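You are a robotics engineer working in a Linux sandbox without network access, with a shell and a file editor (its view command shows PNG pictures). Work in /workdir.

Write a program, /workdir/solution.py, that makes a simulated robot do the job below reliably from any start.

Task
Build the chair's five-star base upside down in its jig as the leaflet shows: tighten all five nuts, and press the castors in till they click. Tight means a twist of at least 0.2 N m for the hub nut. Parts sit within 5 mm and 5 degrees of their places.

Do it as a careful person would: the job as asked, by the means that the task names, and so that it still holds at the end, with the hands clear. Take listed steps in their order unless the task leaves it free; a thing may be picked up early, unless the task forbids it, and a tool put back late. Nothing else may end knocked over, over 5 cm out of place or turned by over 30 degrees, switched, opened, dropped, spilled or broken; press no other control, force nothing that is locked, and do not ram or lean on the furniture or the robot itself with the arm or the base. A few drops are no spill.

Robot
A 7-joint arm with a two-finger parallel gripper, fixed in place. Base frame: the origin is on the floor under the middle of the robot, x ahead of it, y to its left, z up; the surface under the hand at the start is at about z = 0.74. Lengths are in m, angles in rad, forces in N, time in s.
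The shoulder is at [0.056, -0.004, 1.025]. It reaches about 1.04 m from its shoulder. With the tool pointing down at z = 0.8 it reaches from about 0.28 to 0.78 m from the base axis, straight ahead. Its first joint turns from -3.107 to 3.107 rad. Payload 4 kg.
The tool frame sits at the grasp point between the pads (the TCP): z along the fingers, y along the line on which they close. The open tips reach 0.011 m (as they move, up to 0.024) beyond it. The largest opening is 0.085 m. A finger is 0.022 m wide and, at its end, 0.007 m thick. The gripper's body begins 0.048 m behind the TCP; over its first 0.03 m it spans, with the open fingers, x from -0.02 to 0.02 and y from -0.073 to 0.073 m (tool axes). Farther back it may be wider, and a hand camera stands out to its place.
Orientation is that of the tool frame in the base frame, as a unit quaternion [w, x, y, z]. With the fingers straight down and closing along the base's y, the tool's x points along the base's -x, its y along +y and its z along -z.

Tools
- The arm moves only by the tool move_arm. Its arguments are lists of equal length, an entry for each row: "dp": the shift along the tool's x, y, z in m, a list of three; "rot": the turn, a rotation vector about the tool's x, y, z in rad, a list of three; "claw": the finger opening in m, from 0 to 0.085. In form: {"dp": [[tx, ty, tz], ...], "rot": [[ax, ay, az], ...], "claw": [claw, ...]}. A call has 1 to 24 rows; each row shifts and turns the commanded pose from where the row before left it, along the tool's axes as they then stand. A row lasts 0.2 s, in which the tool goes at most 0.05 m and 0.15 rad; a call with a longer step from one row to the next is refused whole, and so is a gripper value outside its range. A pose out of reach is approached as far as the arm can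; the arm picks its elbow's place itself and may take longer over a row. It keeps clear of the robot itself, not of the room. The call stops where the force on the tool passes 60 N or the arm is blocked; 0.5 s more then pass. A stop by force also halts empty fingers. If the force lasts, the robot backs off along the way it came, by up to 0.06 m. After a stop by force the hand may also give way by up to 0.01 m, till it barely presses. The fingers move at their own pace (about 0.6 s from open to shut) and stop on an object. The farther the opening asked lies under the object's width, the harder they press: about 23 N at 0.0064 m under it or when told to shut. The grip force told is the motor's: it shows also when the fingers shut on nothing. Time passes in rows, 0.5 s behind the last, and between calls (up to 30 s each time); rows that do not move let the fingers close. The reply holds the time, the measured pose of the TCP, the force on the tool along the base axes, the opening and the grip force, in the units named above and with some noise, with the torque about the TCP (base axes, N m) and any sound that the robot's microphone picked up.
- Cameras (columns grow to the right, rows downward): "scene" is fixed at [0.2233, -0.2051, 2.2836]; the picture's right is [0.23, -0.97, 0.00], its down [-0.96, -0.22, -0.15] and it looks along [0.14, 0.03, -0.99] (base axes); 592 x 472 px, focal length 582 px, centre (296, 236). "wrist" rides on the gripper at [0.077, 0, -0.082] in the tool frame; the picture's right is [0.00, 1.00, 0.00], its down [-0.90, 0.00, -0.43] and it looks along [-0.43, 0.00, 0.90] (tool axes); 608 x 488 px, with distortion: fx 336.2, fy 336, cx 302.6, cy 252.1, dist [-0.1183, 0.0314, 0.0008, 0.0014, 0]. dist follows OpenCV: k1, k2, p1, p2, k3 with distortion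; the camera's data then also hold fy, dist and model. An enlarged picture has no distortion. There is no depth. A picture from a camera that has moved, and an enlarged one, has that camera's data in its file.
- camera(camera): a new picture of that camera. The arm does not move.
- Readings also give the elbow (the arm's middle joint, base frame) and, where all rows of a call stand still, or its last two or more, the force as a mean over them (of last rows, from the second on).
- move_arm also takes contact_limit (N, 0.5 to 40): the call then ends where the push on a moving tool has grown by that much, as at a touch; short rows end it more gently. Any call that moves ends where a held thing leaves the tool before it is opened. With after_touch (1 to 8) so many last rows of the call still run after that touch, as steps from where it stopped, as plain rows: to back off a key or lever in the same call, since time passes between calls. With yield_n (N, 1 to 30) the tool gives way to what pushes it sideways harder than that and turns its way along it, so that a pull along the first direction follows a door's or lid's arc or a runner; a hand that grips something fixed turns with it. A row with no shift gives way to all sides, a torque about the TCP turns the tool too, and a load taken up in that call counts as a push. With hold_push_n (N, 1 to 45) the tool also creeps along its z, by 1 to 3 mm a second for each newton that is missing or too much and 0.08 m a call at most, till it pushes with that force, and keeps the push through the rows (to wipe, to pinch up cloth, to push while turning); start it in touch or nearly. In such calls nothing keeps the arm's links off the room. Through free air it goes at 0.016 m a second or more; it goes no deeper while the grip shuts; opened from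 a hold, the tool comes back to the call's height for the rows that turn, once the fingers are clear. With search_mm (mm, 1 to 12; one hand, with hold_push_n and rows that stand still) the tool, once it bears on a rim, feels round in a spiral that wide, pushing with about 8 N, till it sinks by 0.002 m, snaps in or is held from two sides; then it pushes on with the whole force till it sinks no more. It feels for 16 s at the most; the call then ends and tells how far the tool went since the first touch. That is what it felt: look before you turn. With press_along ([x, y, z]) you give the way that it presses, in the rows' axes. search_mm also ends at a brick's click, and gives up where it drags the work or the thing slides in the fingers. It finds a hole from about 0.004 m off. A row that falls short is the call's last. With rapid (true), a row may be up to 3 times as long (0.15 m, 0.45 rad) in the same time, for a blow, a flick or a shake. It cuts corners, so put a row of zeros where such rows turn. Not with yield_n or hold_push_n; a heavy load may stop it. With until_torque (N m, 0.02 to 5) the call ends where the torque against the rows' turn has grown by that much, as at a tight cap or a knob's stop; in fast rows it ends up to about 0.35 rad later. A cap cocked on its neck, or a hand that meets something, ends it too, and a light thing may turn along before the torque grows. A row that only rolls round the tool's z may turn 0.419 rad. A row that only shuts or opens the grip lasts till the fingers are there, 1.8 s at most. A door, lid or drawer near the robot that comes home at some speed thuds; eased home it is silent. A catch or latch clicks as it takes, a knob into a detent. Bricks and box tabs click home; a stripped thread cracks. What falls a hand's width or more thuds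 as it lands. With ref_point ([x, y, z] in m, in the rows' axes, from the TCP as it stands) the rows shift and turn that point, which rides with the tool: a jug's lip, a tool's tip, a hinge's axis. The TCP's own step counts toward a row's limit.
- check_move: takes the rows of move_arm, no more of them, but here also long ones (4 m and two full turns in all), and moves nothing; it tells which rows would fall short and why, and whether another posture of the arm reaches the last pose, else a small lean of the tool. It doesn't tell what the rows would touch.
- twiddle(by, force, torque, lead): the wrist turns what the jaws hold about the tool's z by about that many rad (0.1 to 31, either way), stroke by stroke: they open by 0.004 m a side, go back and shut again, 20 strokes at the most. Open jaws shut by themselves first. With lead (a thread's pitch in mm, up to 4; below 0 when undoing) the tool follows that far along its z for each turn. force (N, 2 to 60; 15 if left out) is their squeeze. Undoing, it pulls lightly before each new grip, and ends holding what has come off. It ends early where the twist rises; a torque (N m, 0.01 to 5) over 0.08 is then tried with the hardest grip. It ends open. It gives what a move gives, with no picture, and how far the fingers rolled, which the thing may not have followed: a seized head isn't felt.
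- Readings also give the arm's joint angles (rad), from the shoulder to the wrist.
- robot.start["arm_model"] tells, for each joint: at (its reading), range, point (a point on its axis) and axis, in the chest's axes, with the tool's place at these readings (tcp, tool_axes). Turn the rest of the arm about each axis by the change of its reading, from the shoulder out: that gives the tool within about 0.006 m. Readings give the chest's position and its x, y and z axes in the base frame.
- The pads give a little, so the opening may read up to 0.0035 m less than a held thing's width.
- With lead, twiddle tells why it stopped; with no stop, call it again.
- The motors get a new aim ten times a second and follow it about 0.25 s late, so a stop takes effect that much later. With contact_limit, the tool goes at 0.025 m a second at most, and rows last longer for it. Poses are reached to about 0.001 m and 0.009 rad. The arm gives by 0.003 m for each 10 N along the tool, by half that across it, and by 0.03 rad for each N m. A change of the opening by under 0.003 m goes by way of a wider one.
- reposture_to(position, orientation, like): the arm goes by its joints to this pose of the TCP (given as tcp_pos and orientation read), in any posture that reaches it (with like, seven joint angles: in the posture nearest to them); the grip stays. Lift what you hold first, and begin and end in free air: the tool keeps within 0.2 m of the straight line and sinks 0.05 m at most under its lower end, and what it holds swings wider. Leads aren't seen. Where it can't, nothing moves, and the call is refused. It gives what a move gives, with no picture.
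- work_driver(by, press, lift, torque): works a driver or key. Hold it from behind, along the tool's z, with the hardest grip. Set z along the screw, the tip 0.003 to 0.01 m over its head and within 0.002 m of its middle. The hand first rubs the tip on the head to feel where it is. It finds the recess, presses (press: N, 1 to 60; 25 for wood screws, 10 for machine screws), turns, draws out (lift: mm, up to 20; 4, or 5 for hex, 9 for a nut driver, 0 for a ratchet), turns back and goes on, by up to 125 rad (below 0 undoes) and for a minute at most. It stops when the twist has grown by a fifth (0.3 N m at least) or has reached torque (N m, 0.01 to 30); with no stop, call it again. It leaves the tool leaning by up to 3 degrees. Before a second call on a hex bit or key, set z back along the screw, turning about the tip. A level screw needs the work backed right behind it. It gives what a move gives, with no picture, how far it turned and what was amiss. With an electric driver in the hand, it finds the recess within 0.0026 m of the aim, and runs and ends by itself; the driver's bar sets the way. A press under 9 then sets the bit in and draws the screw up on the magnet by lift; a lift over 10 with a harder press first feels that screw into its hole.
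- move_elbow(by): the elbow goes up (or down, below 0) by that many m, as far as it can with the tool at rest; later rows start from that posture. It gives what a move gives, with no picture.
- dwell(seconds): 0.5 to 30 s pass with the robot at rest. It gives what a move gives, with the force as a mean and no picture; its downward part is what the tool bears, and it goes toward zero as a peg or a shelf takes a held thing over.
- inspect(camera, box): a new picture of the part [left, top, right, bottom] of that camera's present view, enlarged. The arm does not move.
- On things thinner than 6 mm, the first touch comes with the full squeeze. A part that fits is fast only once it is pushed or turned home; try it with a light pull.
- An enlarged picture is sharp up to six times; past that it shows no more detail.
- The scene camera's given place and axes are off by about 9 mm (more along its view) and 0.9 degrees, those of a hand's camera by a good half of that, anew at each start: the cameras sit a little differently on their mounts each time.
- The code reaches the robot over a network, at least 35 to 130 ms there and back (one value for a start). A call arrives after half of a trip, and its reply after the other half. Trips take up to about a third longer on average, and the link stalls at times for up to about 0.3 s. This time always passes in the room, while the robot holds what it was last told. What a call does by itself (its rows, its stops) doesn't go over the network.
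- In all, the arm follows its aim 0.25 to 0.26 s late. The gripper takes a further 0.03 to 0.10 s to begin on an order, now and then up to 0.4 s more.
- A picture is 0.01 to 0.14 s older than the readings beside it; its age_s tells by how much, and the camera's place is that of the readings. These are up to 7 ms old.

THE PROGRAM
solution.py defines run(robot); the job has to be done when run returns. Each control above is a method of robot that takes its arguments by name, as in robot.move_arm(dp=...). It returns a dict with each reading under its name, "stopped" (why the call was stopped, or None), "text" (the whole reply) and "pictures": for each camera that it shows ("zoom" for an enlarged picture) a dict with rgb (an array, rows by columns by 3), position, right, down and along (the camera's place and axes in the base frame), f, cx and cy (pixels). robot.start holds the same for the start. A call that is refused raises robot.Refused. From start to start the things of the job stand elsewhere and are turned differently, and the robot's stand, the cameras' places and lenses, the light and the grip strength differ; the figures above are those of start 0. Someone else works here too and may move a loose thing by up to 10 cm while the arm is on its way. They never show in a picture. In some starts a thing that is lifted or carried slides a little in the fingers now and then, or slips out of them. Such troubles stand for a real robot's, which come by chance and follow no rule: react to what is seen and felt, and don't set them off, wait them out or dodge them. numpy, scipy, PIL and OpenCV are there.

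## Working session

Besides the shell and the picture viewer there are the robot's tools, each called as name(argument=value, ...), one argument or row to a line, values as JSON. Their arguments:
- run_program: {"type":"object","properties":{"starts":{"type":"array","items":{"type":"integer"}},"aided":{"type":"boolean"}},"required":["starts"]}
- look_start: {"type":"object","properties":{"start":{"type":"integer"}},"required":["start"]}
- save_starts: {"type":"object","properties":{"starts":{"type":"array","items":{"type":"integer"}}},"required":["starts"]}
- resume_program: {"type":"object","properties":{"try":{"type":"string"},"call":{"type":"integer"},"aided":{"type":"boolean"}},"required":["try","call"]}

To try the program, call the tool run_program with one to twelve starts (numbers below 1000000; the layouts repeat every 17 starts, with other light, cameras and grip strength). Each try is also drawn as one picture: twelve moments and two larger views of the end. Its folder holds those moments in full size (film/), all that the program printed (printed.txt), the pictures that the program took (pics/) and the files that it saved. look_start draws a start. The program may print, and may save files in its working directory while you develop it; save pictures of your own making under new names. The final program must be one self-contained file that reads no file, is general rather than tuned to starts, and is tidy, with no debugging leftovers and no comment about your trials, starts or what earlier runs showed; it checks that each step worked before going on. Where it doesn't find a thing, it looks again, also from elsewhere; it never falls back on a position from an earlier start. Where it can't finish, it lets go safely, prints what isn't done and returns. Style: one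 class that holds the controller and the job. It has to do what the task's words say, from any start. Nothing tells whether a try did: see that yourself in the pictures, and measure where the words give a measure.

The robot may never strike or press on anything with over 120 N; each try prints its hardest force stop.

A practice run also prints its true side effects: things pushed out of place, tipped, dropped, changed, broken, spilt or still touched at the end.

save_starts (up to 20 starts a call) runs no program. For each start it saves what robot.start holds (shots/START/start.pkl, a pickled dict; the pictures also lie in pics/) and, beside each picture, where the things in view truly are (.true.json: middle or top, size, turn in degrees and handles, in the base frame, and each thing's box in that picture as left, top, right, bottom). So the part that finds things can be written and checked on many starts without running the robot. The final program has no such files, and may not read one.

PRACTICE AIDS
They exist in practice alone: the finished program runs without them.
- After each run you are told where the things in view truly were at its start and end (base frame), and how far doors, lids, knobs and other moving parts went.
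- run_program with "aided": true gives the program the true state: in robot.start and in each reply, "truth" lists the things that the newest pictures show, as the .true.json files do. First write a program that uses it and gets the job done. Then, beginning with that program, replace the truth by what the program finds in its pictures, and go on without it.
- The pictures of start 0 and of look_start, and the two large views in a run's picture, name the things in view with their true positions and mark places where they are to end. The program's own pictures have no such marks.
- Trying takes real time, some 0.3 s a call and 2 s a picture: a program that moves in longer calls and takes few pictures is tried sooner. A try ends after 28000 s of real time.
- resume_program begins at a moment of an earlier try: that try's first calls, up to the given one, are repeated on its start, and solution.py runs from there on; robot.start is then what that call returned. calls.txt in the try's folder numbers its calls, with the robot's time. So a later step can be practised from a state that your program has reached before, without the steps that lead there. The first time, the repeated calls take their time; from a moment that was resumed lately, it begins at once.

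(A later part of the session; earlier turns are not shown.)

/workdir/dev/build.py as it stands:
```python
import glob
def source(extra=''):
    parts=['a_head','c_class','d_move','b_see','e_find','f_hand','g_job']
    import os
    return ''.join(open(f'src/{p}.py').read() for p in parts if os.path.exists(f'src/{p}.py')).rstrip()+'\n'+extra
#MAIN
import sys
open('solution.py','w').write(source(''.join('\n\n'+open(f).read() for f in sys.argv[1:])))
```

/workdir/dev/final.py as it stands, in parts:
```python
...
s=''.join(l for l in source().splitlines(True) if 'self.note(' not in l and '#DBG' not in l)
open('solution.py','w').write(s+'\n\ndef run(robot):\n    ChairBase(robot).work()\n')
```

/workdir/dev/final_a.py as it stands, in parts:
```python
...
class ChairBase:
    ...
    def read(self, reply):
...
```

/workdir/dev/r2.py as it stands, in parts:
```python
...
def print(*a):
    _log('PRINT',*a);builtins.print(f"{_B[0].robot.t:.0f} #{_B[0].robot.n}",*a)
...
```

```bash
cd /workdir; sed -n 960,1400p solution.py
```

```text
            counts, *bins = np.histogram2d(*tints.T, bins=50, range=[(-1, 1)] * 2)
            common = np.unravel_index(ndimage.gaussian_filter(counts, 1).argmax(), counts.shape)
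            common = np.array([bins[0][common[0]], bins[1][common[1]]]) + 0.02
            self.table_tint = np.median(tints[norm(tints - common, axis=1) < 0.1], axis=0)
            grid, colour = self.chart(views, "table", 0.0)
            patches = ndimage.label(ndimage.binary_opening(colour > 0.3, iterations=2))[0]
            self.desk = ConvexHull(grid[patches == np.argmax(np.bincount(patches.ravel())[1:]) + 1, :2])
            guesses = self.outlines_found(self.jig, views)
            if guesses and self.calibrate(guesses[0], views):
                return views
        raise RuntimeError("the jig was not found")

    def calibrate(self, frame, views):
        """Measures the jig and, from views of it all round, how the camera really sits on the hand."""
        stations = [(0.34, 0.0, 0.4), (0.2, -2.4, 0.0), (0.17, -1.2, 0.3), (0.3, 0.6, -0.25), (0.17, 1.6, 0.0),
                    (0.26, 2.6, 0.1)]
        close = [self.look_at(placed(frame, (0, 0, 0.012)), *station) for station in stations]
        spread = np.array([0.012, 0.012, 0.004, 0.03] + [0.008] * 3 + [0.015] * 3)
        for these, scale in ((views, 1.0), (views + close[:1], 0.7), (close, 0.7), (close, 0.4), (close, 0.3)):
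            def change(values):
                return frame @ pose(values[:3], values[3] * UP), self.correction @ pose(values[4:7], values[7:])

            values, support = self.align(self.jig.model, these, change, spread * scale)
            frame, self.correction = change(values)
        if support < 0.45:
            self.correction = np.eye(4)
            return False
        self.table, self.fixed = frame[2, 3], [thing_of(self.jig, frame)]
        return True

    # Finding again what has fallen or been moved

    def strangers(self, kind, views, near):
        """Places where the kind's colour shows with no known thing to account for it, the likeliest first."""
        grid, colour = self.chart(views, kind.colour, kind.level)
        colour = ndimage.grey_opening(colour, 2) * (self.inland(grid) > 0.003)
        blur = 0.4 * kind.size / CELL
        full = ndimage.gaussian_filter(self.footprint(kind, pose(-kind.middle)).astype(float), blur).max()
        share = ndimage.gaussian_filter(colour, blur) / full
        cells = self.peaks(grid, share, 0.15)
        return [grid[cell] for cell in sorted(cells, key=lambda cell: norm(grid[cell] - near) - min(share[cell], 0.6))]

    def shapes_found(self, kind, views, point, sway):
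        """Poses near the point, resting on what is there, in which the thing fills what shows of its colour.

        Many poses climb at random, tilting in steps of the sway; the best few of each attitude are returned.
        """
        count, cloud = 240, self.chance.permutation(kind.skin)[:150] - kind.middle
        ground = self.relief([thing for thing in self.things() if thing.sure], 0.0)
        clues = []
        for view in views:
            found, other = self.evidence(view, kind.colour)
            near = self.region(view, point + prism(circle(kind.size + 0.04), -0.03, 0.07))
            marks = self.chance.permutation(np.argwhere(ndimage.grey_opening(found * near, 3)))[:30, ::-1]
            reach = 0.2 * kind.size * view.focal[0] / norm(point - self.eye(view)[:3, 3])
            clues.append((view, cv2.GaussianBlur(found - other, (0, 0), reach / 5), marks, reach))

        def rate(turns, spots):
            points = cloud @ np.swapaxes(turns.as_matrix(), 1, 2) + spots[:, None]
            drops = (points[..., 2] - height_at(ground, points)).min(1)[:, None] * UP
            score = -3 * (spots - drops)[:, 2] - 20 * np.maximum(0.0, norm((spots - point)[:, :2], axis=1) - 0.05)
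            for view, picture, marks, reach in clues:
                pixels = self.project(view, points - drops[:, None]).astype(np.float32)
                score += cv2.remap(picture, pixels, None, cv2.INTER_LINEAR).mean(1) / len(views)
                misses = np.square(pixels[:, :60, None] - marks.astype(np.float32)).sum(3).min(1)
                score += (1 / (1 + misses / reach ** 2)).sum(1) / 30 / len(views)
            return score, spots - drops

        turns = Rotation.from_rotvec(self.chance.uniform(0, 2 * np.pi, (count, 1)) * UP) * Rotation.from_rotvec(
            [kind.attitudes[k % len(kind.attitudes)][0] for k in range(count)])
        if sway:
            turns[::3] = Rotation.from_quat(self.chance.normal(size=(count // 3, 4)))
        scores, spots = rate(turns, point + self.chance.uniform(-0.03, 0.03, (count, 3)))
        for scale in np.geomspace(1.0, 0.06, 60):
            twists = scale * self.chance.normal(0, (sway, sway, 0.5), (count, 3)) * self.chance.random((count, 1))
            tried = Rotation.from_rotvec(twists) * turns
            gains, moved = rate(tried, spots + scale * self.chance.normal(0, 0.012, (count, 3)))
            better = gains > scores
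            turns[better], spots[better], scores[better] = tried[better], moved[better], gains[better]
        groups = [[] for _ in kind.attitudes]
        for k in np.argsort(-scores):
            frame = pose(spots[k], turns[k].as_rotvec()) @ pose(-kind.middle)
            group = groups[attitude_of(kind, frame)]
            if len(group) < 3 and all(misfit(kind, frame, other) > 0.25 * kind.size for other in group):
                group.append(frame)
        return [frame for group in groups for frame in group]

    def identify(self, kind, views, point, hints=()):
        """The pose, in any attitude, that these views bear out best for a thing near the point, and its support."""
        arms = np.sqrt(np.square(kind.skin - kind.middle) @ (1 - np.eye(3))).max(0)
        anyhow = np.r_[[0.008] * 3, np.minimum(0.008 / arms, 0.3)]
        level = np.array([0.01, 0.01, 0, 0, 0, min(0.012 / kind.size, 0.3)])
        cover = [thing for thing in self.things() if thing.sure and thing.kind is not self.jig]
        ground = self.relief(cover + self.fixed[:1], 0.004)
        colours = [self.evidence(view, kind.colour)[0] for view in views]

        def fit(guess, spread):
            about = guess @ pose(kind.middle) if spread.all() else pose(placed(guess, kind.middle))
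            frame, support = self.measure(kind.model, guess, views, spread, about, cover)
            length = sum(len(self.outline(kind.model, frame, view, cover)) for view in views)
            missed = sum(mask[~self.silhouette(view, kind.model, frame)].sum() for view, mask in zip(views, colours))
            points = placed(frame, kind.skin)
            lowest = points[:, 2].min() - self.table
            propped = (height_at(ground, points) > np.maximum(points[:, 2] - 0.004, self.table + 0.002)).any()
            afloat = not propped and (lowest > 0.003 or slants(kind, frame).min() > 0.15)
            expected = any(misfit(kind, frame, hint) < 0.008 for hint in hints)
            doubt = 0.1 * afloat + 100 * max(0.0, -0.0007 - lowest) - 0.05 * expected
            return SimpleNamespace(frame=frame, support=support, merit=length * (support - 0.3 - doubt) - missed / 12)

        fits = [fit(guess, level) for guess in self.shapes_found(kind, views, point, 0.0)]
        fits += [fit(guess, anyhow) for guess in [*hints, *self.shapes_found(kind, views, point, 0.25)]]
        best = max(fits, key=lambda one: one.merit)
        fits += [fit(best.frame @ turn, anyhow) for turn in kind.lookalikes]
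        fits += [fit(self.resting(kind, best.frame @ turn), level) for turn in kind.lookalikes]
        for count, scale in ((6, 1.0), (3, 0.4)):
            fits = sorted(fits, key=lambda one: -one.merit)[:count]
            fits = [max(one, fit(one.frame, anyhow * scale), key=lambda one: one.merit) for one in fits]
        best = max(fits, key=lambda one: one.merit)
        return best.frame, best.support

    def locate(self, kind, point, hints):
        """Looks closely, from four sides, for a thing near the point. Returns it, or None."""
        for _ in range(2):
            views = self.views_round(point, 0.19 + 1.2 * kind.size, (2.3, 0.8, -0.8, -2.3), -0.3)
            frame, support = self.identify(kind, views, point, hints)
            thing = thing_of(kind, frame)
            if support < 0.8 * kind.support or self.inland(middle_of(thing)) < 0:
                return None
            if support > kind.support and norm(middle_of(thing) - point) < 0.05:
                return thing
            point, hints = middle_of(thing), [frame]
        return None

    def leads(self, kind, last):
        """Places at which to look closely for a missing thing: round where it was last, then anywhere."""
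        near = self.tool[:3, 3] if last is None else middle_of(last)
        if last:
            views = self.views_round(np.r_[near[:2], self.table + kind.level], 0.4, (1.57, -1.57), 0.0)
            frame, support = self.recognise(kind, last.frame, views, 0.008)
            if support > kind.support:
                yield placed(frame, kind.middle)
            yield from self.strangers(kind, views, near)[:2]
            yield np.r_[near[:2], height_at(self.relief(self.built, 0.01), near) + kind.level]
        for _ in range(2):
            yield from self.strangers(kind, self.survey(), near)[:2]

    def seek(self, kind, last):
        """Finds a missing thing, given what was last known of it, if anything, and puts it first in line."""
        self.set_claw(OPEN)
        hints = [seat for _, seat in self.open_seats(kind)] + ([last.frame] if last else [])
        for point in self.leads(kind, last):
            thing = self.locate(kind, point, [hint for hint in hints if norm(placed(hint, kind.middle) - point) < 0.07])
            if thing:
                self.forget(last)
                self.take_in(thing)
                return
        self.forget(last)
        raise RuntimeError(f"a missing {kind.name} was not found")

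    # Planning grasps

    def site(self, thing):
        """What the hand must keep off as it moves this thing, and the points of the hand that might touch."""
        kind, others = thing.kind, self.things(but=thing)
        fingers = finger_solids(kind.opening, fingertip(kind.width))
        site = SimpleNamespace(tight=self.relief(others, 0.0), roomy=self.relief(others, 0.003),
                               open=skin(fingers, 0.004), shut=skin(finger_solids(kind.width + 0.004), 0.004))
        site.whole = np.vstack([site.open, self.hand_body])
        site.outline = site.whole[ConvexHull(site.whole).vertices]
        return site

    def crowding(self, site, tool):
        """Cost of how near the hand comes to other things, there and as it draws back; infinite at a touch."""
        if headroom(site.tight, tool, site.open) < 0.001 or headroom(site.roomy, tool, self.hand_body) < 0.002:
            return np.inf
        if headroom(site.tight, tool, site.shut) < 0.0 or headroom(site.roomy, tool @ BACK, site.whole) < 0.002:
            return np.inf
        return 0.0 if headroom(site.roomy, tool, site.open) > 0.001 else 0.3

    def lowest(self, site, tools):
        """Height over the table of the hand's lowest point, for an array of tool poses."""
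        return (tools[:, 2, :3] @ site.outline.T).min(1) + tools[:, 2, 3] - self.table

    def grasps(self, thing, site):
        """Ways to take a thing, easiest first, with more left to chance after setbacks.

        The grip is what the thing has if it squares up to the pads; else it stays turned from that by up to the cant.
        """
        kind, ways, daring = thing.kind, [], 0.1 * np.clip(self.setbacks - 1, 0, 3)
        styles = np.array(list(product(np.linspace(-1.2, 1.2, 41), (1.0, 0.7, 0.35), (0.0, 0.005, -0.005))))
        local = np.array([hand_pose((0, 0, 0), 0.0, lean) @ pose((shift, 0, bite * kind.bite - fingertip(kind.width)))
                          for lean, bite, shift in styles])
        slight = 0.25 * (1 - styles[:, 1]) + 60 * abs(styles[:, 2])
        for (point, line, cost), sign in product(kind.holds, (1, -1)):
            across = sign * thing.frame[:3, :3] @ line
            if abs(across[2]) > 0.6:
                continue
            heading, slope = np.arctan2(-across[0], across[1]), np.arcsin(across[2])
            square = pose(placed(thing.frame, point), heading * UP) @ pose(turn=(slope, 0, 0))
            grips = inv(square @ local) @ thing.frame
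            for side in np.unique(np.linspace(-1, 1, 9) * kind.side):
                tools = square @ pose(turn=(side, 0, 0)) @ local
                costs = cost + strain(tools) + slight + side ** 2 + self.chance.uniform(0, daring, len(tools))
                ways += [SimpleNamespace(cost=costs[k], tool=tools[k], grip=grips[k], pinch=point, cant=abs(side))
                         for k in np.nonzero(np.isfinite(costs) & (self.lowest(site, tools) > 0.0022))[0]]
        return sorted(ways, key=lambda way: way.cost)

    @staticmethod
    def fumbling(thing, site, way):
        """Cost of how near the hand comes to the thing itself before it grips; infinite where it would push it."""
        model, into = thing.kind.model, inv(way.grip)
        near = inv(thing.frame) @ way.tool
        least = min(gap(model, placed(pose(-back * into[:3, 2]) @ near, site.whole)) for back in (0.0, 0.02))
        if least < 0.0005 or gap(model, placed(into, site.shut)) < 0.0:
            return np.inf
        return (100 * max(0.0, 0.003 - least)) ** 2

    def landing(self, grip, site, goals, limit=np.inf, cant=0.0):
        """Cost and number of the easiest goal for a thing in this grip, and how far over it the hand must let go."""
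        tools = goals.frames @ inv(grip)
        level = np.nonzero(abs(tools[:, 2, 1]) < 0.12 + cant)[0]
        tools = tools[level]
        lifts = np.maximum(0.0, 0.0022 - self.lowest(site, tools))
        tools[:, 2, 3] += lifts
        costs = np.where(lifts < 0.012, goals.costs[level] + strain(tools) + 30 * lifts, np.inf)
        best = limit, None, 0.0
        for k in np.argsort(costs)[:8]:
            if costs[k] < best[0]:
                best = min(best, (costs[k] + self.crowding(site, tools[k]), level[k], lifts[k]), key=lambda one: one[0])
        return best

    def plan(self, thing, site, goals):
        """The easiest grasp that leaves room for the hand where the thing lies and at one of the goals, or None."""
        kind, best, chosen, tried = thing.kind, np.inf, None, set()
        for way in self.grasps(thing, site) if len(goals.frames) else []:
            if way.cost + goals.costs.min() >= best:
                break
            if way.grip.tobytes() in tried or goals.aimed and placed(way.grip, kind.pins[0])[0] < kind.front:
                continue
            cost = way.cost + self.crowding(site, way.tool)
            if cost < best:
                more, k, lift = self.landing(way.grip, site, goals, best - cost)
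                if k is None:
                    tried.add(way.grip.tobytes())
                elif (cost := cost + more + self.fumbling(thing, site, way)) < best:
                    best, chosen = cost, way
                    way.thing, way.place, way.goal = thing, goals.places[k], raised(goals.frames[k], lift)
        return chosen

    @staticmethod
    def goals_of(entries, aimed):
        """Goals from their seat numbers, poses and costs. For an aimed move the camera has to see the thing's pins."""
        places, frames, costs = zip(*entries) if entries else ((), (), ())
        return SimpleNamespace(places=places, frames=np.reshape(frames, (-1, 4, 4)), costs=np.array(costs), aimed=aimed)

    def resting(self, kind, frame):
        """The pose into which a thing falls that is let go on the table like this."""
        turn = pose(turn=kind.attitudes[attitude_of(kind, frame)][0])
        swing = min((frame @ same @ inv(turn) for same in spins(kind.fold)), key=tilt)
        frame = pose(placed(frame, kind.middle), yaw(swing) * UP) @ turn @ pose(-kind.middle)
        return raised(frame, self.table - placed(frame, kind.model.corners)[:, 2].min())

    def rests(self, thing, site, attitudes):
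        """Goals on the roomiest parts of the table for a thing in these attitudes, or tilted to fall into them."""
        kind, entries = thing.kind, []
        room = ndimage.distance_transform_edt(site.tight < self.table + 0.001) * FINE
        spots = np.array([around(bearing, distance, self.table)
                          for bearing, distance in product(np.arange(-1.3, 1.3, 0.04), np.arange(0.34, 0.68, 0.02))])
        merits = np.minimum(np.minimum(height_at(room, spots), self.inland(spots)), kind.size + 0.06)
        merits -= 0.06 * norm(spots - middle_of(thing), axis=1)
        for _ in range(4):
            spot, merit = spots[merits.argmax()], merits.max()
            merits[norm(spots - spot, axis=1) < 0.08] = -1.0
            for number in attitudes:
                turn, slack = kind.attitudes[number]
                tips = np.unique(slack * np.vstack([np.eye(3)[:2], -np.eye(3)[:2], np.zeros(3)]), axis=0)
                for tip, heading in product(tips, spins(12)):
                    frame = pose(spot) @ heading @ pose(turn=tip) @ pose(turn=turn) @ pose(-kind.middle)
                    frame = raised(frame, self.table - placed(frame, kind.model.corners)[:, 2].min())
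                    points = placed(frame, kind.skin)
                    if min(height_at(room, points).min(), self.inland(points).min()) > 0.015:
                        entries += [(None, frame @ same, 0.5 * number + 0.3 * norm(tip) + 5 * (0.2 - merit))
                                    for same in spins(kind.fold)]
        return self.goals_of(entries, aimed=False)

    def seating(self, thing, site):
        """A plan that brings a thing to a seat, or else a castor into a socket any way round; or None."""
        kind, seats = thing.kind, self.open_seats(thing.kind)
        if thing.place is not None:
            return self.plan(thing, site, self.goals_of([(thing.place, dict(seats)[thing.place], 0.0)], aimed=False))
        if kind is self.nut and tilt(thing.frame) > 0.5:
            return None
        goals = [(place, seat @ turn, 0.5 * k) for k, (place, seat) in enumerate(seats) for turn in spins(kind.fold)]
        plan = self.plan(thing, site, self.goals_of(goals, aimed=True))
        if not plan and kind is self.castor:
            goals = [(place, seat @ turn, 0.0) for (place, seat), turn in product(seats, spins(16))
                     if polar(seat[:3, 3])[1] < 0.68]
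            plan = self.plan(thing, site, self.goals_of(goals, aimed=True))
        return plan

    def shifting(self, thing, site, attitudes):
        """A plan that sets a thing down in one of these attitudes, at best so that it can be taken further; or None."""
        kind, goals, plans = thing.kind, self.rests(thing, site, attitudes), []
        while len(plans) < 6 and (plan := self.plan(thing, site, goals)):
            after = thing_of(kind, self.resting(kind, plan.goal))
            if self.seating(after, site):
                return plan
            if self.plan(after, site, self.rests(after, site, range(attitude_of(kind, after.frame)))):
                return plan
            plans.append(plan)
            goals.costs += 2 * np.maximum(0.0, 1.2 - norm((goals.frames - plan.goal)[:, :3, :3], axis=(1, 2)))
        return plans[0] if plans else None

    def next_move(self, thing):
        """A plan that takes a thing to a seat if that is easy, else into a handier attitude or place; or None."""
        site, attitude = self.site(thing), attitude_of(thing.kind, thing.frame)
        plan = self.seating(thing, site)
        if plan and plan.cost < 1.8 or thing.place is not None:
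            return plan
        return self.shifting(thing, site, range(attitude)) or plan or self.shifting(thing, site, [attitude])

    # Handling

    def approach(self, plan):
        """Goes in front of the thing and measures it, a castor either way round. Tells whether the plan still holds."""
        thing, kind = plan.thing, plan.thing.kind
        self.set_claw(kind.opening)
        front = self.backed_off(plan, 0.075)
        self.travel(self.under_open_sky(front))
        if not self.is_at(front):
            self.straight(front)
        view = self.picture()
        sight = middle_of(thing) - self.eye(view)[:3, 3]
        depth = 0.0 if kind is self.leg and thing.frame[2, 0] > 0.9 else 0.008
        about = pose(middle_of(thing), np.arctan2(sight[1], sight[0]) * UP)
        fits = [self.measure(kind.model, about @ turn @ inv(about) @ thing.frame, [view],
                             (depth, 0.008, 0, 0, 0, kind.twist), about)
                for turn in spins(2 if kind is self.castor else 1)]
        frame, support = max(fits, key=lambda fit: len(self.outline(kind.model, fit[0], view, ())) * (fit[1] - 0.3))
        if support < 0.85 * kind.support:
            self.forget(thing)
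            self.loose.insert(0, thing_of(kind, thing.frame, sure=False))
            raise RuntimeError(f"the {kind.name} is no longer where it was seen")
        before, plan.tool, thing.frame = plan.tool, frame @ inv(thing.frame) @ plan.tool, frame
        return norm((plan.tool - before)[:3, 3]) < 0.003 and norm(rotation(inv(before) @ plan.tool)) < 0.15

    @staticmethod
    def backed_off(plan, distance):
        """The grasp's tool pose, drawn back between the faces that the pads will hold."""
        return pose(-distance * (plan.thing.frame @ inv(plan.grip))[:3, 2]) @ plan.tool

    def grasp(self, plan):
        """Takes hold of the thing from just in front of it."""
        thing, kind, tool = plan.thing, plan.thing.kind, plan.tool
        thing.sure = False
        self.straight(self.backed_off(plan, 0.05))
        if self.creep(self.backed_off(plan, 0.001), 4, step=0.03):
            raise RuntimeError(f"the fingers met something on their way to the {kind.name}")
        self.settle(tool)
        self.set_claw(0.0)
        self.follow([], still=2)
        if abs(self.width - kind.width) > 0.005:
            raise RuntimeError(f"the fingers closed to {self.width:.3f} m and not on the {kind.name}")
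        offset = (inv(self.tool) @ tool)[:3, 3] * (1, 0, 1)
        self.held = SimpleNamespace(kind=kind, grip=pose(offset) @ plan.grip, pinch=plan.pinch, cant=plan.cant)
        self.forget(thing)

    def barrel_swing(self, frame, view):
        """By how much a castor must swing about its axle for its black barrel to end where the view turns bright."""
        eye = self.eye(view)[:3, 3]
        side = placed(inv(frame), eye) * (1, 1, 0)
        probes = 0.01 * side / norm(side) + np.outer((0.0235, 0.0205), UP)
        for screen in ((self.castor.model, frame, -0.001), (view.hand, view.tool, 0.003)):
            if self.hidden(placed(frame, probes), eye, *screen).any():
                return 0.0
        angles = np.linspace(-0.45, 0.45, 61)
        points = [placed(frame @ turned_about(AXLE, pose(turn=(0, angle, 0))), probes) for angle in angles]
        colours = cv2.remap(view.image, self.project(view, points).astype(np.float32), None, cv2.INTER_LINEAR)
        barrel, beyond = np.log(colours.sum(2) + 24).T
        return angles[np.argmax(beyond - 2 * barrel - 0.5 * abs(angles))]

    def check_grip(self, view):
        """Measures how the held thing sits in the fingers, where it may have slid or swung. Tells if that worked."""
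        held, kind = self.held, self.held.kind
        pivot = view.tool @ pose(placed(held.grip, held.pinch))
        expected, turn = view.tool @ held.grip, 0.04 if kind.fold == 1 else 0.08
        narrow = (0.003, 0.001, 0.0006, 0.01 + held.cant, 0.04, turn)
        frame, support = self.measure(kind.model, expected, [view], narrow, pivot)
        best = support + 0.08
        for swing, sink in ((0.0, 0.0), (-0.2, 0.0), (0.2, 0.0), (0.0, 0.9), (0.0, 1.7)):
            guess = raised(pivot @ pose(turn=(0, swing, 0)) @ inv(pivot) @ expected, -sink * kind.bite)
            wide = self.measure(kind.model, guess, [view], (0.012, 0.0015, 0.01, 0.03 + held.cant, 0.13, turn), pivot)
            merit = wide[1] - 0.3 * abs(rotation(inv(view.tool) @ wide[0] @ inv(held.grip))[1])
            if merit > best:
                (frame, support), best = wide, merit
        if kind is self.castor and abs(swing := self.barrel_swing(frame, view)) > 0.07:
            guess = frame @ turned_about(AXLE, pose(turn=(0, swing, 0)))
            frame, support = self.measure(kind.model, guess, [view], narrow, pivot)
        if support > 0.5 * kind.support:
            held.grip = inv(view.tool) @ frame
        return support > 0.5 * kind.support

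    def holding(self, frame):
        """Tool pose that brings the held thing to this pose."""
        return frame @ inv(self.held.grip)

    def lift(self):
        """Lifts the held thing clear. Where the arm is stretched too far for its weight, it is first slid nearer."""
        kind, heights = self.held.kind, self.relief(self.things(), 0.004)
        while burden(self.tool, kind.weight) > STRENGTH:
            bearing = polar(self.tool[:3, 3])[0]
            steps = [pose(-0.03 * spin(bearing + swerve)[:3, 0]) for swerve in (0.0, 0.5, -0.5, 1.0, -1.0)]
            steps = [step for step in steps if headroom(heights, step @ self.carried().frame, kind.skin) > -0.002]
            if not steps or self.creep(steps[0] @ self.tool, 14, step=0.01):
                break
        self.straight(within_reach(raised(self.tool, 0.03)), step=0.008)

    def let_go(self, opening):
        """Opens the fingers and draws them back clear."""
        self.held = None
        self.set_claw(opening)
        self.straight(within_reach(self.under_open_sky(self.tool @ BACK)), step=0.015)

    def set_down(self, frame):
        """Lowers the held thing to this pose on the table, or until it bears, and lets go."""
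        self.travel(self.holding(raised(frame, 0.03)))
        self.check_grip(self.picture())
        if not self.creep(self.holding(raised(frame, 0.003)), 3):
            self.settle(self.holding(raised(frame, 0.003)))
            self.creep(self.holding(frame), 3, step=0.001)
        self.let_go(self.part_with().kind.opening)

    def drag(self, thing):
        """Presses the shut fingertips on a thing that leaves them no room to grip it, and draws it into the open."""
        site, points, top = self.site(thing), placed(thing.frame, thing.kind.skin), middle_of(thing)
        top[2] = height_at(self.relief([thing], 0.004), top)
        room = ndimage.distance_transform_edt(site.tight < points[:, 2].min() + 0.004)
        shift = max((0.035 * turn[:3, 0] for turn in spins(24)),
                    key=lambda way: height_at(room, np.linspace(top, top + way, 8)).mean())
        hand = np.vstack([self.hand_body, skin(finger_solids(0.0), 0.003)])
        leans = product(np.linspace(-0.45, 0.45, 7), repeat=2)
```

```bash
cd /workdir; sed -n 1400,1750p solution.py
```

```text
        leans = product(np.linspace(-0.45, 0.45, 7), repeat=2)
        tools = np.array([pose(top, (*lean, 0)) @ turn @ hand_pose((0, 0, 0), 0.0) @ pose(-fingertip(0.0) * UP)
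                          for lean, turn in product(leans, spins(16))])
        costs = strain(tools) + self.chance.uniform(0, 0.05, len(tools))
        for heights, cost in ((site.roomy, 1.0), (site.tight, np.inf)):
            for moved in (tools, tools @ BACK, pose(shift / 2) @ tools, pose(shift) @ tools):
                costs[headroom(heights, moved, hand) < 0.001] += cost
        if np.isfinite(costs.min()):
            tool, thing.sure = tools[costs.argmin()], False
            self.set_claw(0.0)
            self.travel(self.under_open_sky(tool @ BACK))
            self.creep(tool @ pose(-0.008 * UP), 3, step=0.01)
            if self.creep(raised(tool, -0.004), 4, step=0.001):
                self.follow([], still=6, hold_push_n=6)
                self.straight(pose(shift) @ self.tool, step=0.003, hold_push_n=6)
            thing.frame = pose(shift) @ thing.frame
            self.let_go(0.0)

    def put_down(self):
        """Sets the held thing down wherever there is room for it."""
        thing = self.carried()
        site = self.site(thing)
        goals = self.rests(thing, site, range(len(thing.kind.attitudes)))
        _, k, lift = self.landing(self.held.grip, site, goals, cant=self.held.cant)
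        if k is None:
            self.creep(raised(self.tool, self.table - placed(thing.frame, thing.kind.model.corners)[:, 2].min()), 3)
            self.let_go(self.part_with().kind.opening)
        else:
            self.set_down(raised(goals.frames[k], lift))

    # The job

    def mounted(self, kind, place=0):
        return next((thing for thing in self.built if thing.kind is kind and thing.place == place), None)

    def seat(self, kind, place):
        """Where a part belongs, and the thing that it is fitted to. A nut's seat is the start of the thread."""
        jig, hub = self.fixed[0], self.mounted(self.hub)
        if kind is self.hub:
            return raised(jig.frame, 0.012), jig
        if kind is self.plate:
            return raised(hub.frame, 0.04), hub
        if kind is self.castor:
            leg = self.mounted(self.leg, place)
            return leg.frame @ pose((LEG_LENGTH, 0, 0.0165)), leg
        stud = hub.frame @ spin(place * FIFTH) @ pose((STUD_CIRCLE, 0, 0))
        if kind is self.nut:
            return raised(stud, 0.046 + THREAD), hub
        way = placed(jig.frame @ spin(place * FIFTH), (STUD_CIRCLE + LEG_LENGTH, 0, 0)) - stud[:3, 3]
        return pose(stud[:3, 3] + 0.008 * UP, np.arctan2(way[1], way[0]) * UP), hub

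    def open_seats(self, kind):
        """Numbers and poses of the seats still to be filled: crosswise for the nuts, else the farthest first."""
        seats = [(place, self.seat(kind, place)[0]) for place in (0, 2, 4, 1, 3)[:kind.count]
                 if not self.mounted(kind, place)]
        return seats if kind is self.nut else sorted(seats, key=lambda entry: -polar(entry[1][:3, 3])[1])

    def is_home(self, kind, frame, seat):
        """Whether a part at this pose sits down in its seat."""
        seat = matched(kind, raised(seat, -THREAD * (kind is self.nut)), frame)
        rise = placed(frame - seat, kind.model.corners)[:, 2].max()
        turned = 0.0 if kind is self.nut else norm(rotation(inv(seat) @ frame))
        return norm(placed(frame - seat, kind.middle)) < 0.004 and rise < 0.0035 and turned < 0.07

    def count_as_built(self, kind, frame, place):
        seat = raised(self.seat(kind, place)[0], -THREAD * (kind is self.nut))
        level = pose((*frame[:2, 3], seat[2, 3]), yaw(matched(kind, frame, seat)) * UP)
        self.built.append(thing_of(kind, level, place))
        self.setbacks = 0

    def take_in(self, thing):
        """Counts in a part that was found again. On its seat, a nut or castor still has to be made fast."""
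        kind = thing.kind
        for place, seat in self.open_seats(kind):
            if kind in (self.nut, self.castor):
                if norm((thing.frame - seat)[:3, 3] * (1, 1, 0.4)) < 0.005 and tilt(thing.frame) < 0.2:
                    thing.place = place
            elif self.is_home(kind, thing.frame, seat):
                self.count_as_built(kind, thing.frame, place)
                return
        self.loose.insert(0, thing)

    def refresh(self, base, views, cover=()):
        """Measures again a mounted thing that has some play in its seat."""
        if base.kind is not self.jig:
            others = [thing for thing in self.built if thing is not base]
            frame, support = self.measure(base.kind.model, base.frame, views, (0.002, 0.002, 0, 0, 0, 0.015),
                                          pose(middle_of(base)), [*others, *cover])
            if support > 0.6 * base.kind.support:
                base.frame = frame

    def fetch(self, kind):
        """Takes hold of the first part of this kind that the hand can do something with. Returns the plan."""
        for _ in range(4):
            plan = next(filter(None, (self.next_move(thing) for thing in self.loose if thing.kind is kind)), None)
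            if plan is None:
                break
            if self.approach(plan):
                self.grasp(plan)
                return plan
        thing = next(thing for thing in self.loose if thing.kind is kind)
        if plan is None and thing.place is None:
            self.drag(thing)
        thing.sure = False
        raise RuntimeError(f"no {kind.name} lay where the hand could take it")

    def skirt_hub(self, over):
        """Carries a small part round the hub, off which it could hardly be fetched, if the way leads across it."""
        centre, distance = self.mounted(self.hub).frame[:3, 3], 0.085 + 1.8 * self.held.kind.size
        here, there = (np.arctan2(*(frame[:3, 3] - centre)[1::-1]) for frame in (self.tool, over))
        halfway = centre + distance * spin(here + wrap(there - here) / 2)[:3, 0]
        tool = self.holding(pose((halfway - over[:3, 3]) * (1, 1, 0)) @ over)
        if abs(wrap(there - here)) > 1.7 and in_reach(tool):
            self.travel(raised(tool, max(0.0, self.safe_heights(tool[None])[0] - tool[2, 3])))

    def height_over(self, seat):
        return self.carried().frame[2, 3] - seat[2, 3]

    def lead_in(self, seat, feel_round):
        """Lowers the held part into the mouth of its close fit in small steps. Tells whether it went in."""
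        kind = self.held.kind
        above = self.holding(raised(seat, kind.entry + 0.002))
        self.straight(above, step=0.01)
        self.settle(above, placed(self.held.grip, kind.pins))
        free = self.weigh()
        for depth in np.linspace(-0.0005, 0.0045, 5):
            self.nudge(self.holding(raised(seat, kind.entry - depth)), still=5)
            if self.force[2] - free > kind.feel:
                if feel_round:
                    self.follow([], still=3, hold_push_n=3, search_mm=7, press_along=(-self.tool[2, :3]).tolist())
                break
        if kind is self.leg:
            self.check_grip(self.picture())
        return self.height_over(seat) < kind.entry - 0.0028 and norm((self.carried().frame - seat)[:2, 3]) < 0.009

    def insert(self, place, goal):
        """Carries the held part over its seat, turned like the goal, aims by the camera and leads it in.

        Returns the pose at which it is to end.
        """
        kind = self.held.kind
        seat, base = self.seat(kind, place)
        turn = spin(yaw(goal) - yaw(seat))
        over = raised(seat @ turn, kind.entry + 0.02)
        if kind in (self.nut, self.castor):
            self.skirt_hub(over)
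        self.travel(self.holding(over))
        site, to_click = self.site(self.carried()), kind is self.castor and norm(rotation(turn)) < 0.1
        offsets = [np.zeros(3)] * 2 + [way[:3, 0] for way in spins(6)] + [1.8 * way[:3, 1] for way in spins(6)]
        for offset in kind.slack * np.array(offsets):
            view = self.picture()
            if not self.check_grip(view):
                raise RuntimeError(f"the {kind.name} can't be made out in the fingers")
            self.refresh(base, [view], [self.carried()])
            seat = self.seat(kind, place)[0] @ turn
            if kind is self.nut:
                seat = seat @ spin(yaw(self.carried().frame) - yaw(seat))
            if not in_reach(self.holding(seat)) or headroom(site.tight, self.holding(seat), self.hand_body) < 0.0:
                break
            if self.lead_in(seat @ pose(offset), feel_round=to_click):
                frame = self.carried().frame
                self.held.grip = inv(self.tool) @ pose((seat - frame)[:3, 3] * (1, 1, 0)) @ frame
                if kind is self.castor or self.lower(seat):
                    return seat
            self.straight(raised(self.tool, kind.entry + 0.02 - self.height_over(seat)), step=0.01)
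            self.straight(self.holding(raised(seat @ pose(10 * offset), kind.entry + 0.02)))
        raise RuntimeError(f"the {kind.name} did not go in")

    def lower(self, seat):
        """Lowers the held part until its seat bears it. Tells whether it got that far."""
        if not self.creep(self.holding(raised(seat, 0.002)), 5) or self.height_over(seat) < 0.004:
            self.nudge(self.holding(raised(seat, -0.0003)), still=3)
        return self.height_over(seat) < 0.0025

    def click(self, seat):
        """Presses the held castor down in small steps until it snaps in. If nothing is heard, a light pull tries it."""
        free = self.weigh(4)
        if self.height_over(seat) > 0.007:
            self.creep(self.holding(raised(seat, 0.006)), 12, step=0.003)
        for _ in range(14):
            if "snap" in self.heard or "click" in self.heard:
                return
            if self.force[2] - free > 17:
                break
            self.follow([raised(self.tool, -0.0012)], still=2)
        while self.height_over(seat) < 0.007:
            if self.follow([raised(self.tool, 0.0012)], still=3) or self.force[2] - free < -4:
                self.follow([raised(self.tool, -0.0012)], still=2)
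                return
        raise RuntimeError("the castor did not click in")

    def tighten(self, thing):
        """Runs a nut that sits on its stud down the thread, and tightens it."""
        seat, rolled = self.seat(self.nut, thing.place)[0], 0.0
        start = np.clip(thing.frame[2, 3] - seat[2, 3], -THREAD, 0.0)
        above = hand_pose(raised(seat, 0.003 + fingertip(self.nut.width))[:3, 3], polar(seat[:3, 3])[0])
        self.set_claw(self.nut.opening)
        self.travel(raised(above, 0.03))
        thing.sure = False
        while rolled < 50:
            tool = raised(above, max(start - rolled / (2 * np.pi) * PITCH_MM / 1000, -THREAD))
            tool = hand_pose(tool[:3, 3], yaw(self.tool))
            self.set_claw(self.nut.opening)
            if self.creep(tool, 5, step=0.01):
                raise RuntimeError("the fingers met something beside the nut")
            self.settle(tool)
            reply = self.read(self.robot.twiddle(by=min(31.0, 52 - rolled), lead=PITCH_MM, torque=TORQUE))
            self.claw = self.width
            rolled += max(reply["fingers rolled"], 5.0)
            if "torque" in (reply["stopped"] or ""):
                self.let_go(self.nut.opening)
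                self.review(thing)
                return
            if reply["stopped"]:
                break
        raise RuntimeError("the nut did not get tight")

    def review(self, thing):
        """Looks at a part from two sides after it was let go, and counts it as built if it is home."""
        kind = thing.kind
        seat, base = self.seat(kind, thing.place)
        guess = raised(thing.frame, seat[2, 3] - thing.frame[2, 3] - THREAD * (kind is self.nut))
        centre = placed(guess, kind.middle)
        self.forget(thing)
        self.built.append(thing)
        try:
            views = self.views_round((centre + guess[:3, 3]) / 2, 0.17 + kind.size, (1.5, -1.5), -0.05)
            self.refresh(base, views)
        finally:
            self.loose.insert(0, self.built.pop())
        frame, support = self.measure(kind.model, guess, views, (0.004, 0.004, 0.005, 0.06, 0.06, kind.twist),
                                      pose(centre), self.built)
        if support < 0.7 * kind.support or not self.is_home(kind, frame, self.seat(kind, thing.place)[0]):
            raise RuntimeError(f"the {kind.name} is not home")
        self.forget(thing)
        self.count_as_built(kind, frame, thing.place)

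    def advance(self, kind):
        """Takes one part of this kind a step further: into view, into a handier pose, or home."""
        parts = [thing for thing in self.loose if thing.kind is kind]
        doubtful = [thing for thing in parts if not thing.sure]
        if doubtful or not parts:
            self.seek(kind, doubtful[0] if doubtful else None)
            return
        if kind is self.nut and parts[0].place is not None:
            self.tighten(parts[0])
        else:
            self.mount(self.fetch(kind))

    def mount(self, plan):
        """Carries out a plan with the part in the hand, and lets go of it."""
        kind, seat, self.heard = plan.thing.kind, plan.goal, ""
        if plan.thing.place is not None:
            self.straight(self.holding(raised(seat, self.height_over(seat))))
        else:
            self.lift()
            if plan.place is None:
                self.set_down(plan.goal)
                return
            seat = self.insert(plan.place, plan.goal)
        askew = kind is self.castor and norm(rotation(inv(seat) @ self.seat(kind, plan.place)[0])) > 0.1
        if askew:
            self.creep(self.holding(raised(seat, 0.004)), 3, step=0.003)
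        elif kind is self.castor:
            self.click(seat)
        thing = self.part_with()
        thing.frame, thing.place = seat, plan.place
        self.let_go(kind.opening)
        thing.sure = askew or kind is self.nut
        if not thing.sure:
            self.review(thing)

    def free_hand(self):
        """After a failed step: sets down what is held, and takes the fingers clear."""
        if self.held:
            self.put_down()
        elif self.claw != OPEN:
            self.let_go(min(OPEN, max(self.claw, self.width + 0.012)))

    def build(self, kind):
        """Mounts all parts of a kind. Tells whether that was done."""
        stuck = False
        for _ in range(kind.count + 40):
            try:
                if stuck:
                    self.free_hand()
                if not self.open_seats(kind):
                    return True
                stuck = False
                self.advance(kind)
            except RuntimeError as trouble:
                print(f"{kind.name}: {trouble}")
                stuck, self.setbacks = True, self.setbacks + 1
        return False

    def withdraw(self):
        """Leaves the hand empty and well over the work."""
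        try:
            if self.held:
                self.put_down()
        except RuntimeError as trouble:
            print(trouble)
        self.let_go(min(OPEN, self.width + 0.012))
        self.straight(within_reach(raised(self.tool, max(0.0, self.table + 0.3 - self.tool[2, 3]))))

    def work(self):
        """The whole job, in the leaflet's order."""
        try:
            self.take_stock()
            all(self.build(kind) for kind in self.kinds)
        except RuntimeError as trouble:
            print(trouble)
        self.withdraw()
        missing = {kind.name: kind.count - sum(thing.kind is kind for thing in self.built) for kind in self.kinds}
        missing = [f"{count} x {name}" for name, count in missing.items() if count]
        print("Not done: " + ", ".join(missing) if missing else "The base is built.")


def run(robot):
    ChairBase(robot).work()
```

```bash
cd /workdir; python3 - <<'E'
s=open('dev/final.py').read()
s=s.replace("open('solution.py','w')","s=re.sub(r'\\n\\n\\n+(    )',r'\\n\\n\\1',s)\nopen('solution.py','w')")
open('dev/final.py','w').write(s)
E
cat dev/final.py; python3 dev/final.py; diff solution.py dev/final_a.py; python3 -c "import solution; print('ok')"; python3 -m pyflakes solution.py 2>&1 | head; cp solution.py dev/final_a.py
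```

```text
import re
exec(open('dev/build.py').read().split('#MAIN')[0])
s=''.join(l for l in source().splitlines(True) if 'self.note(' not in l and '#DBG' not in l)
s=re.sub(r'\n\n\n+(    )',r'\n\n\1',s)
open('solution.py','w').write(s+'\n\ndef run(robot):\n    ChairBase(robot).work()\n')
805a806
> 
ok
python3.13: No module named pyflakes
```

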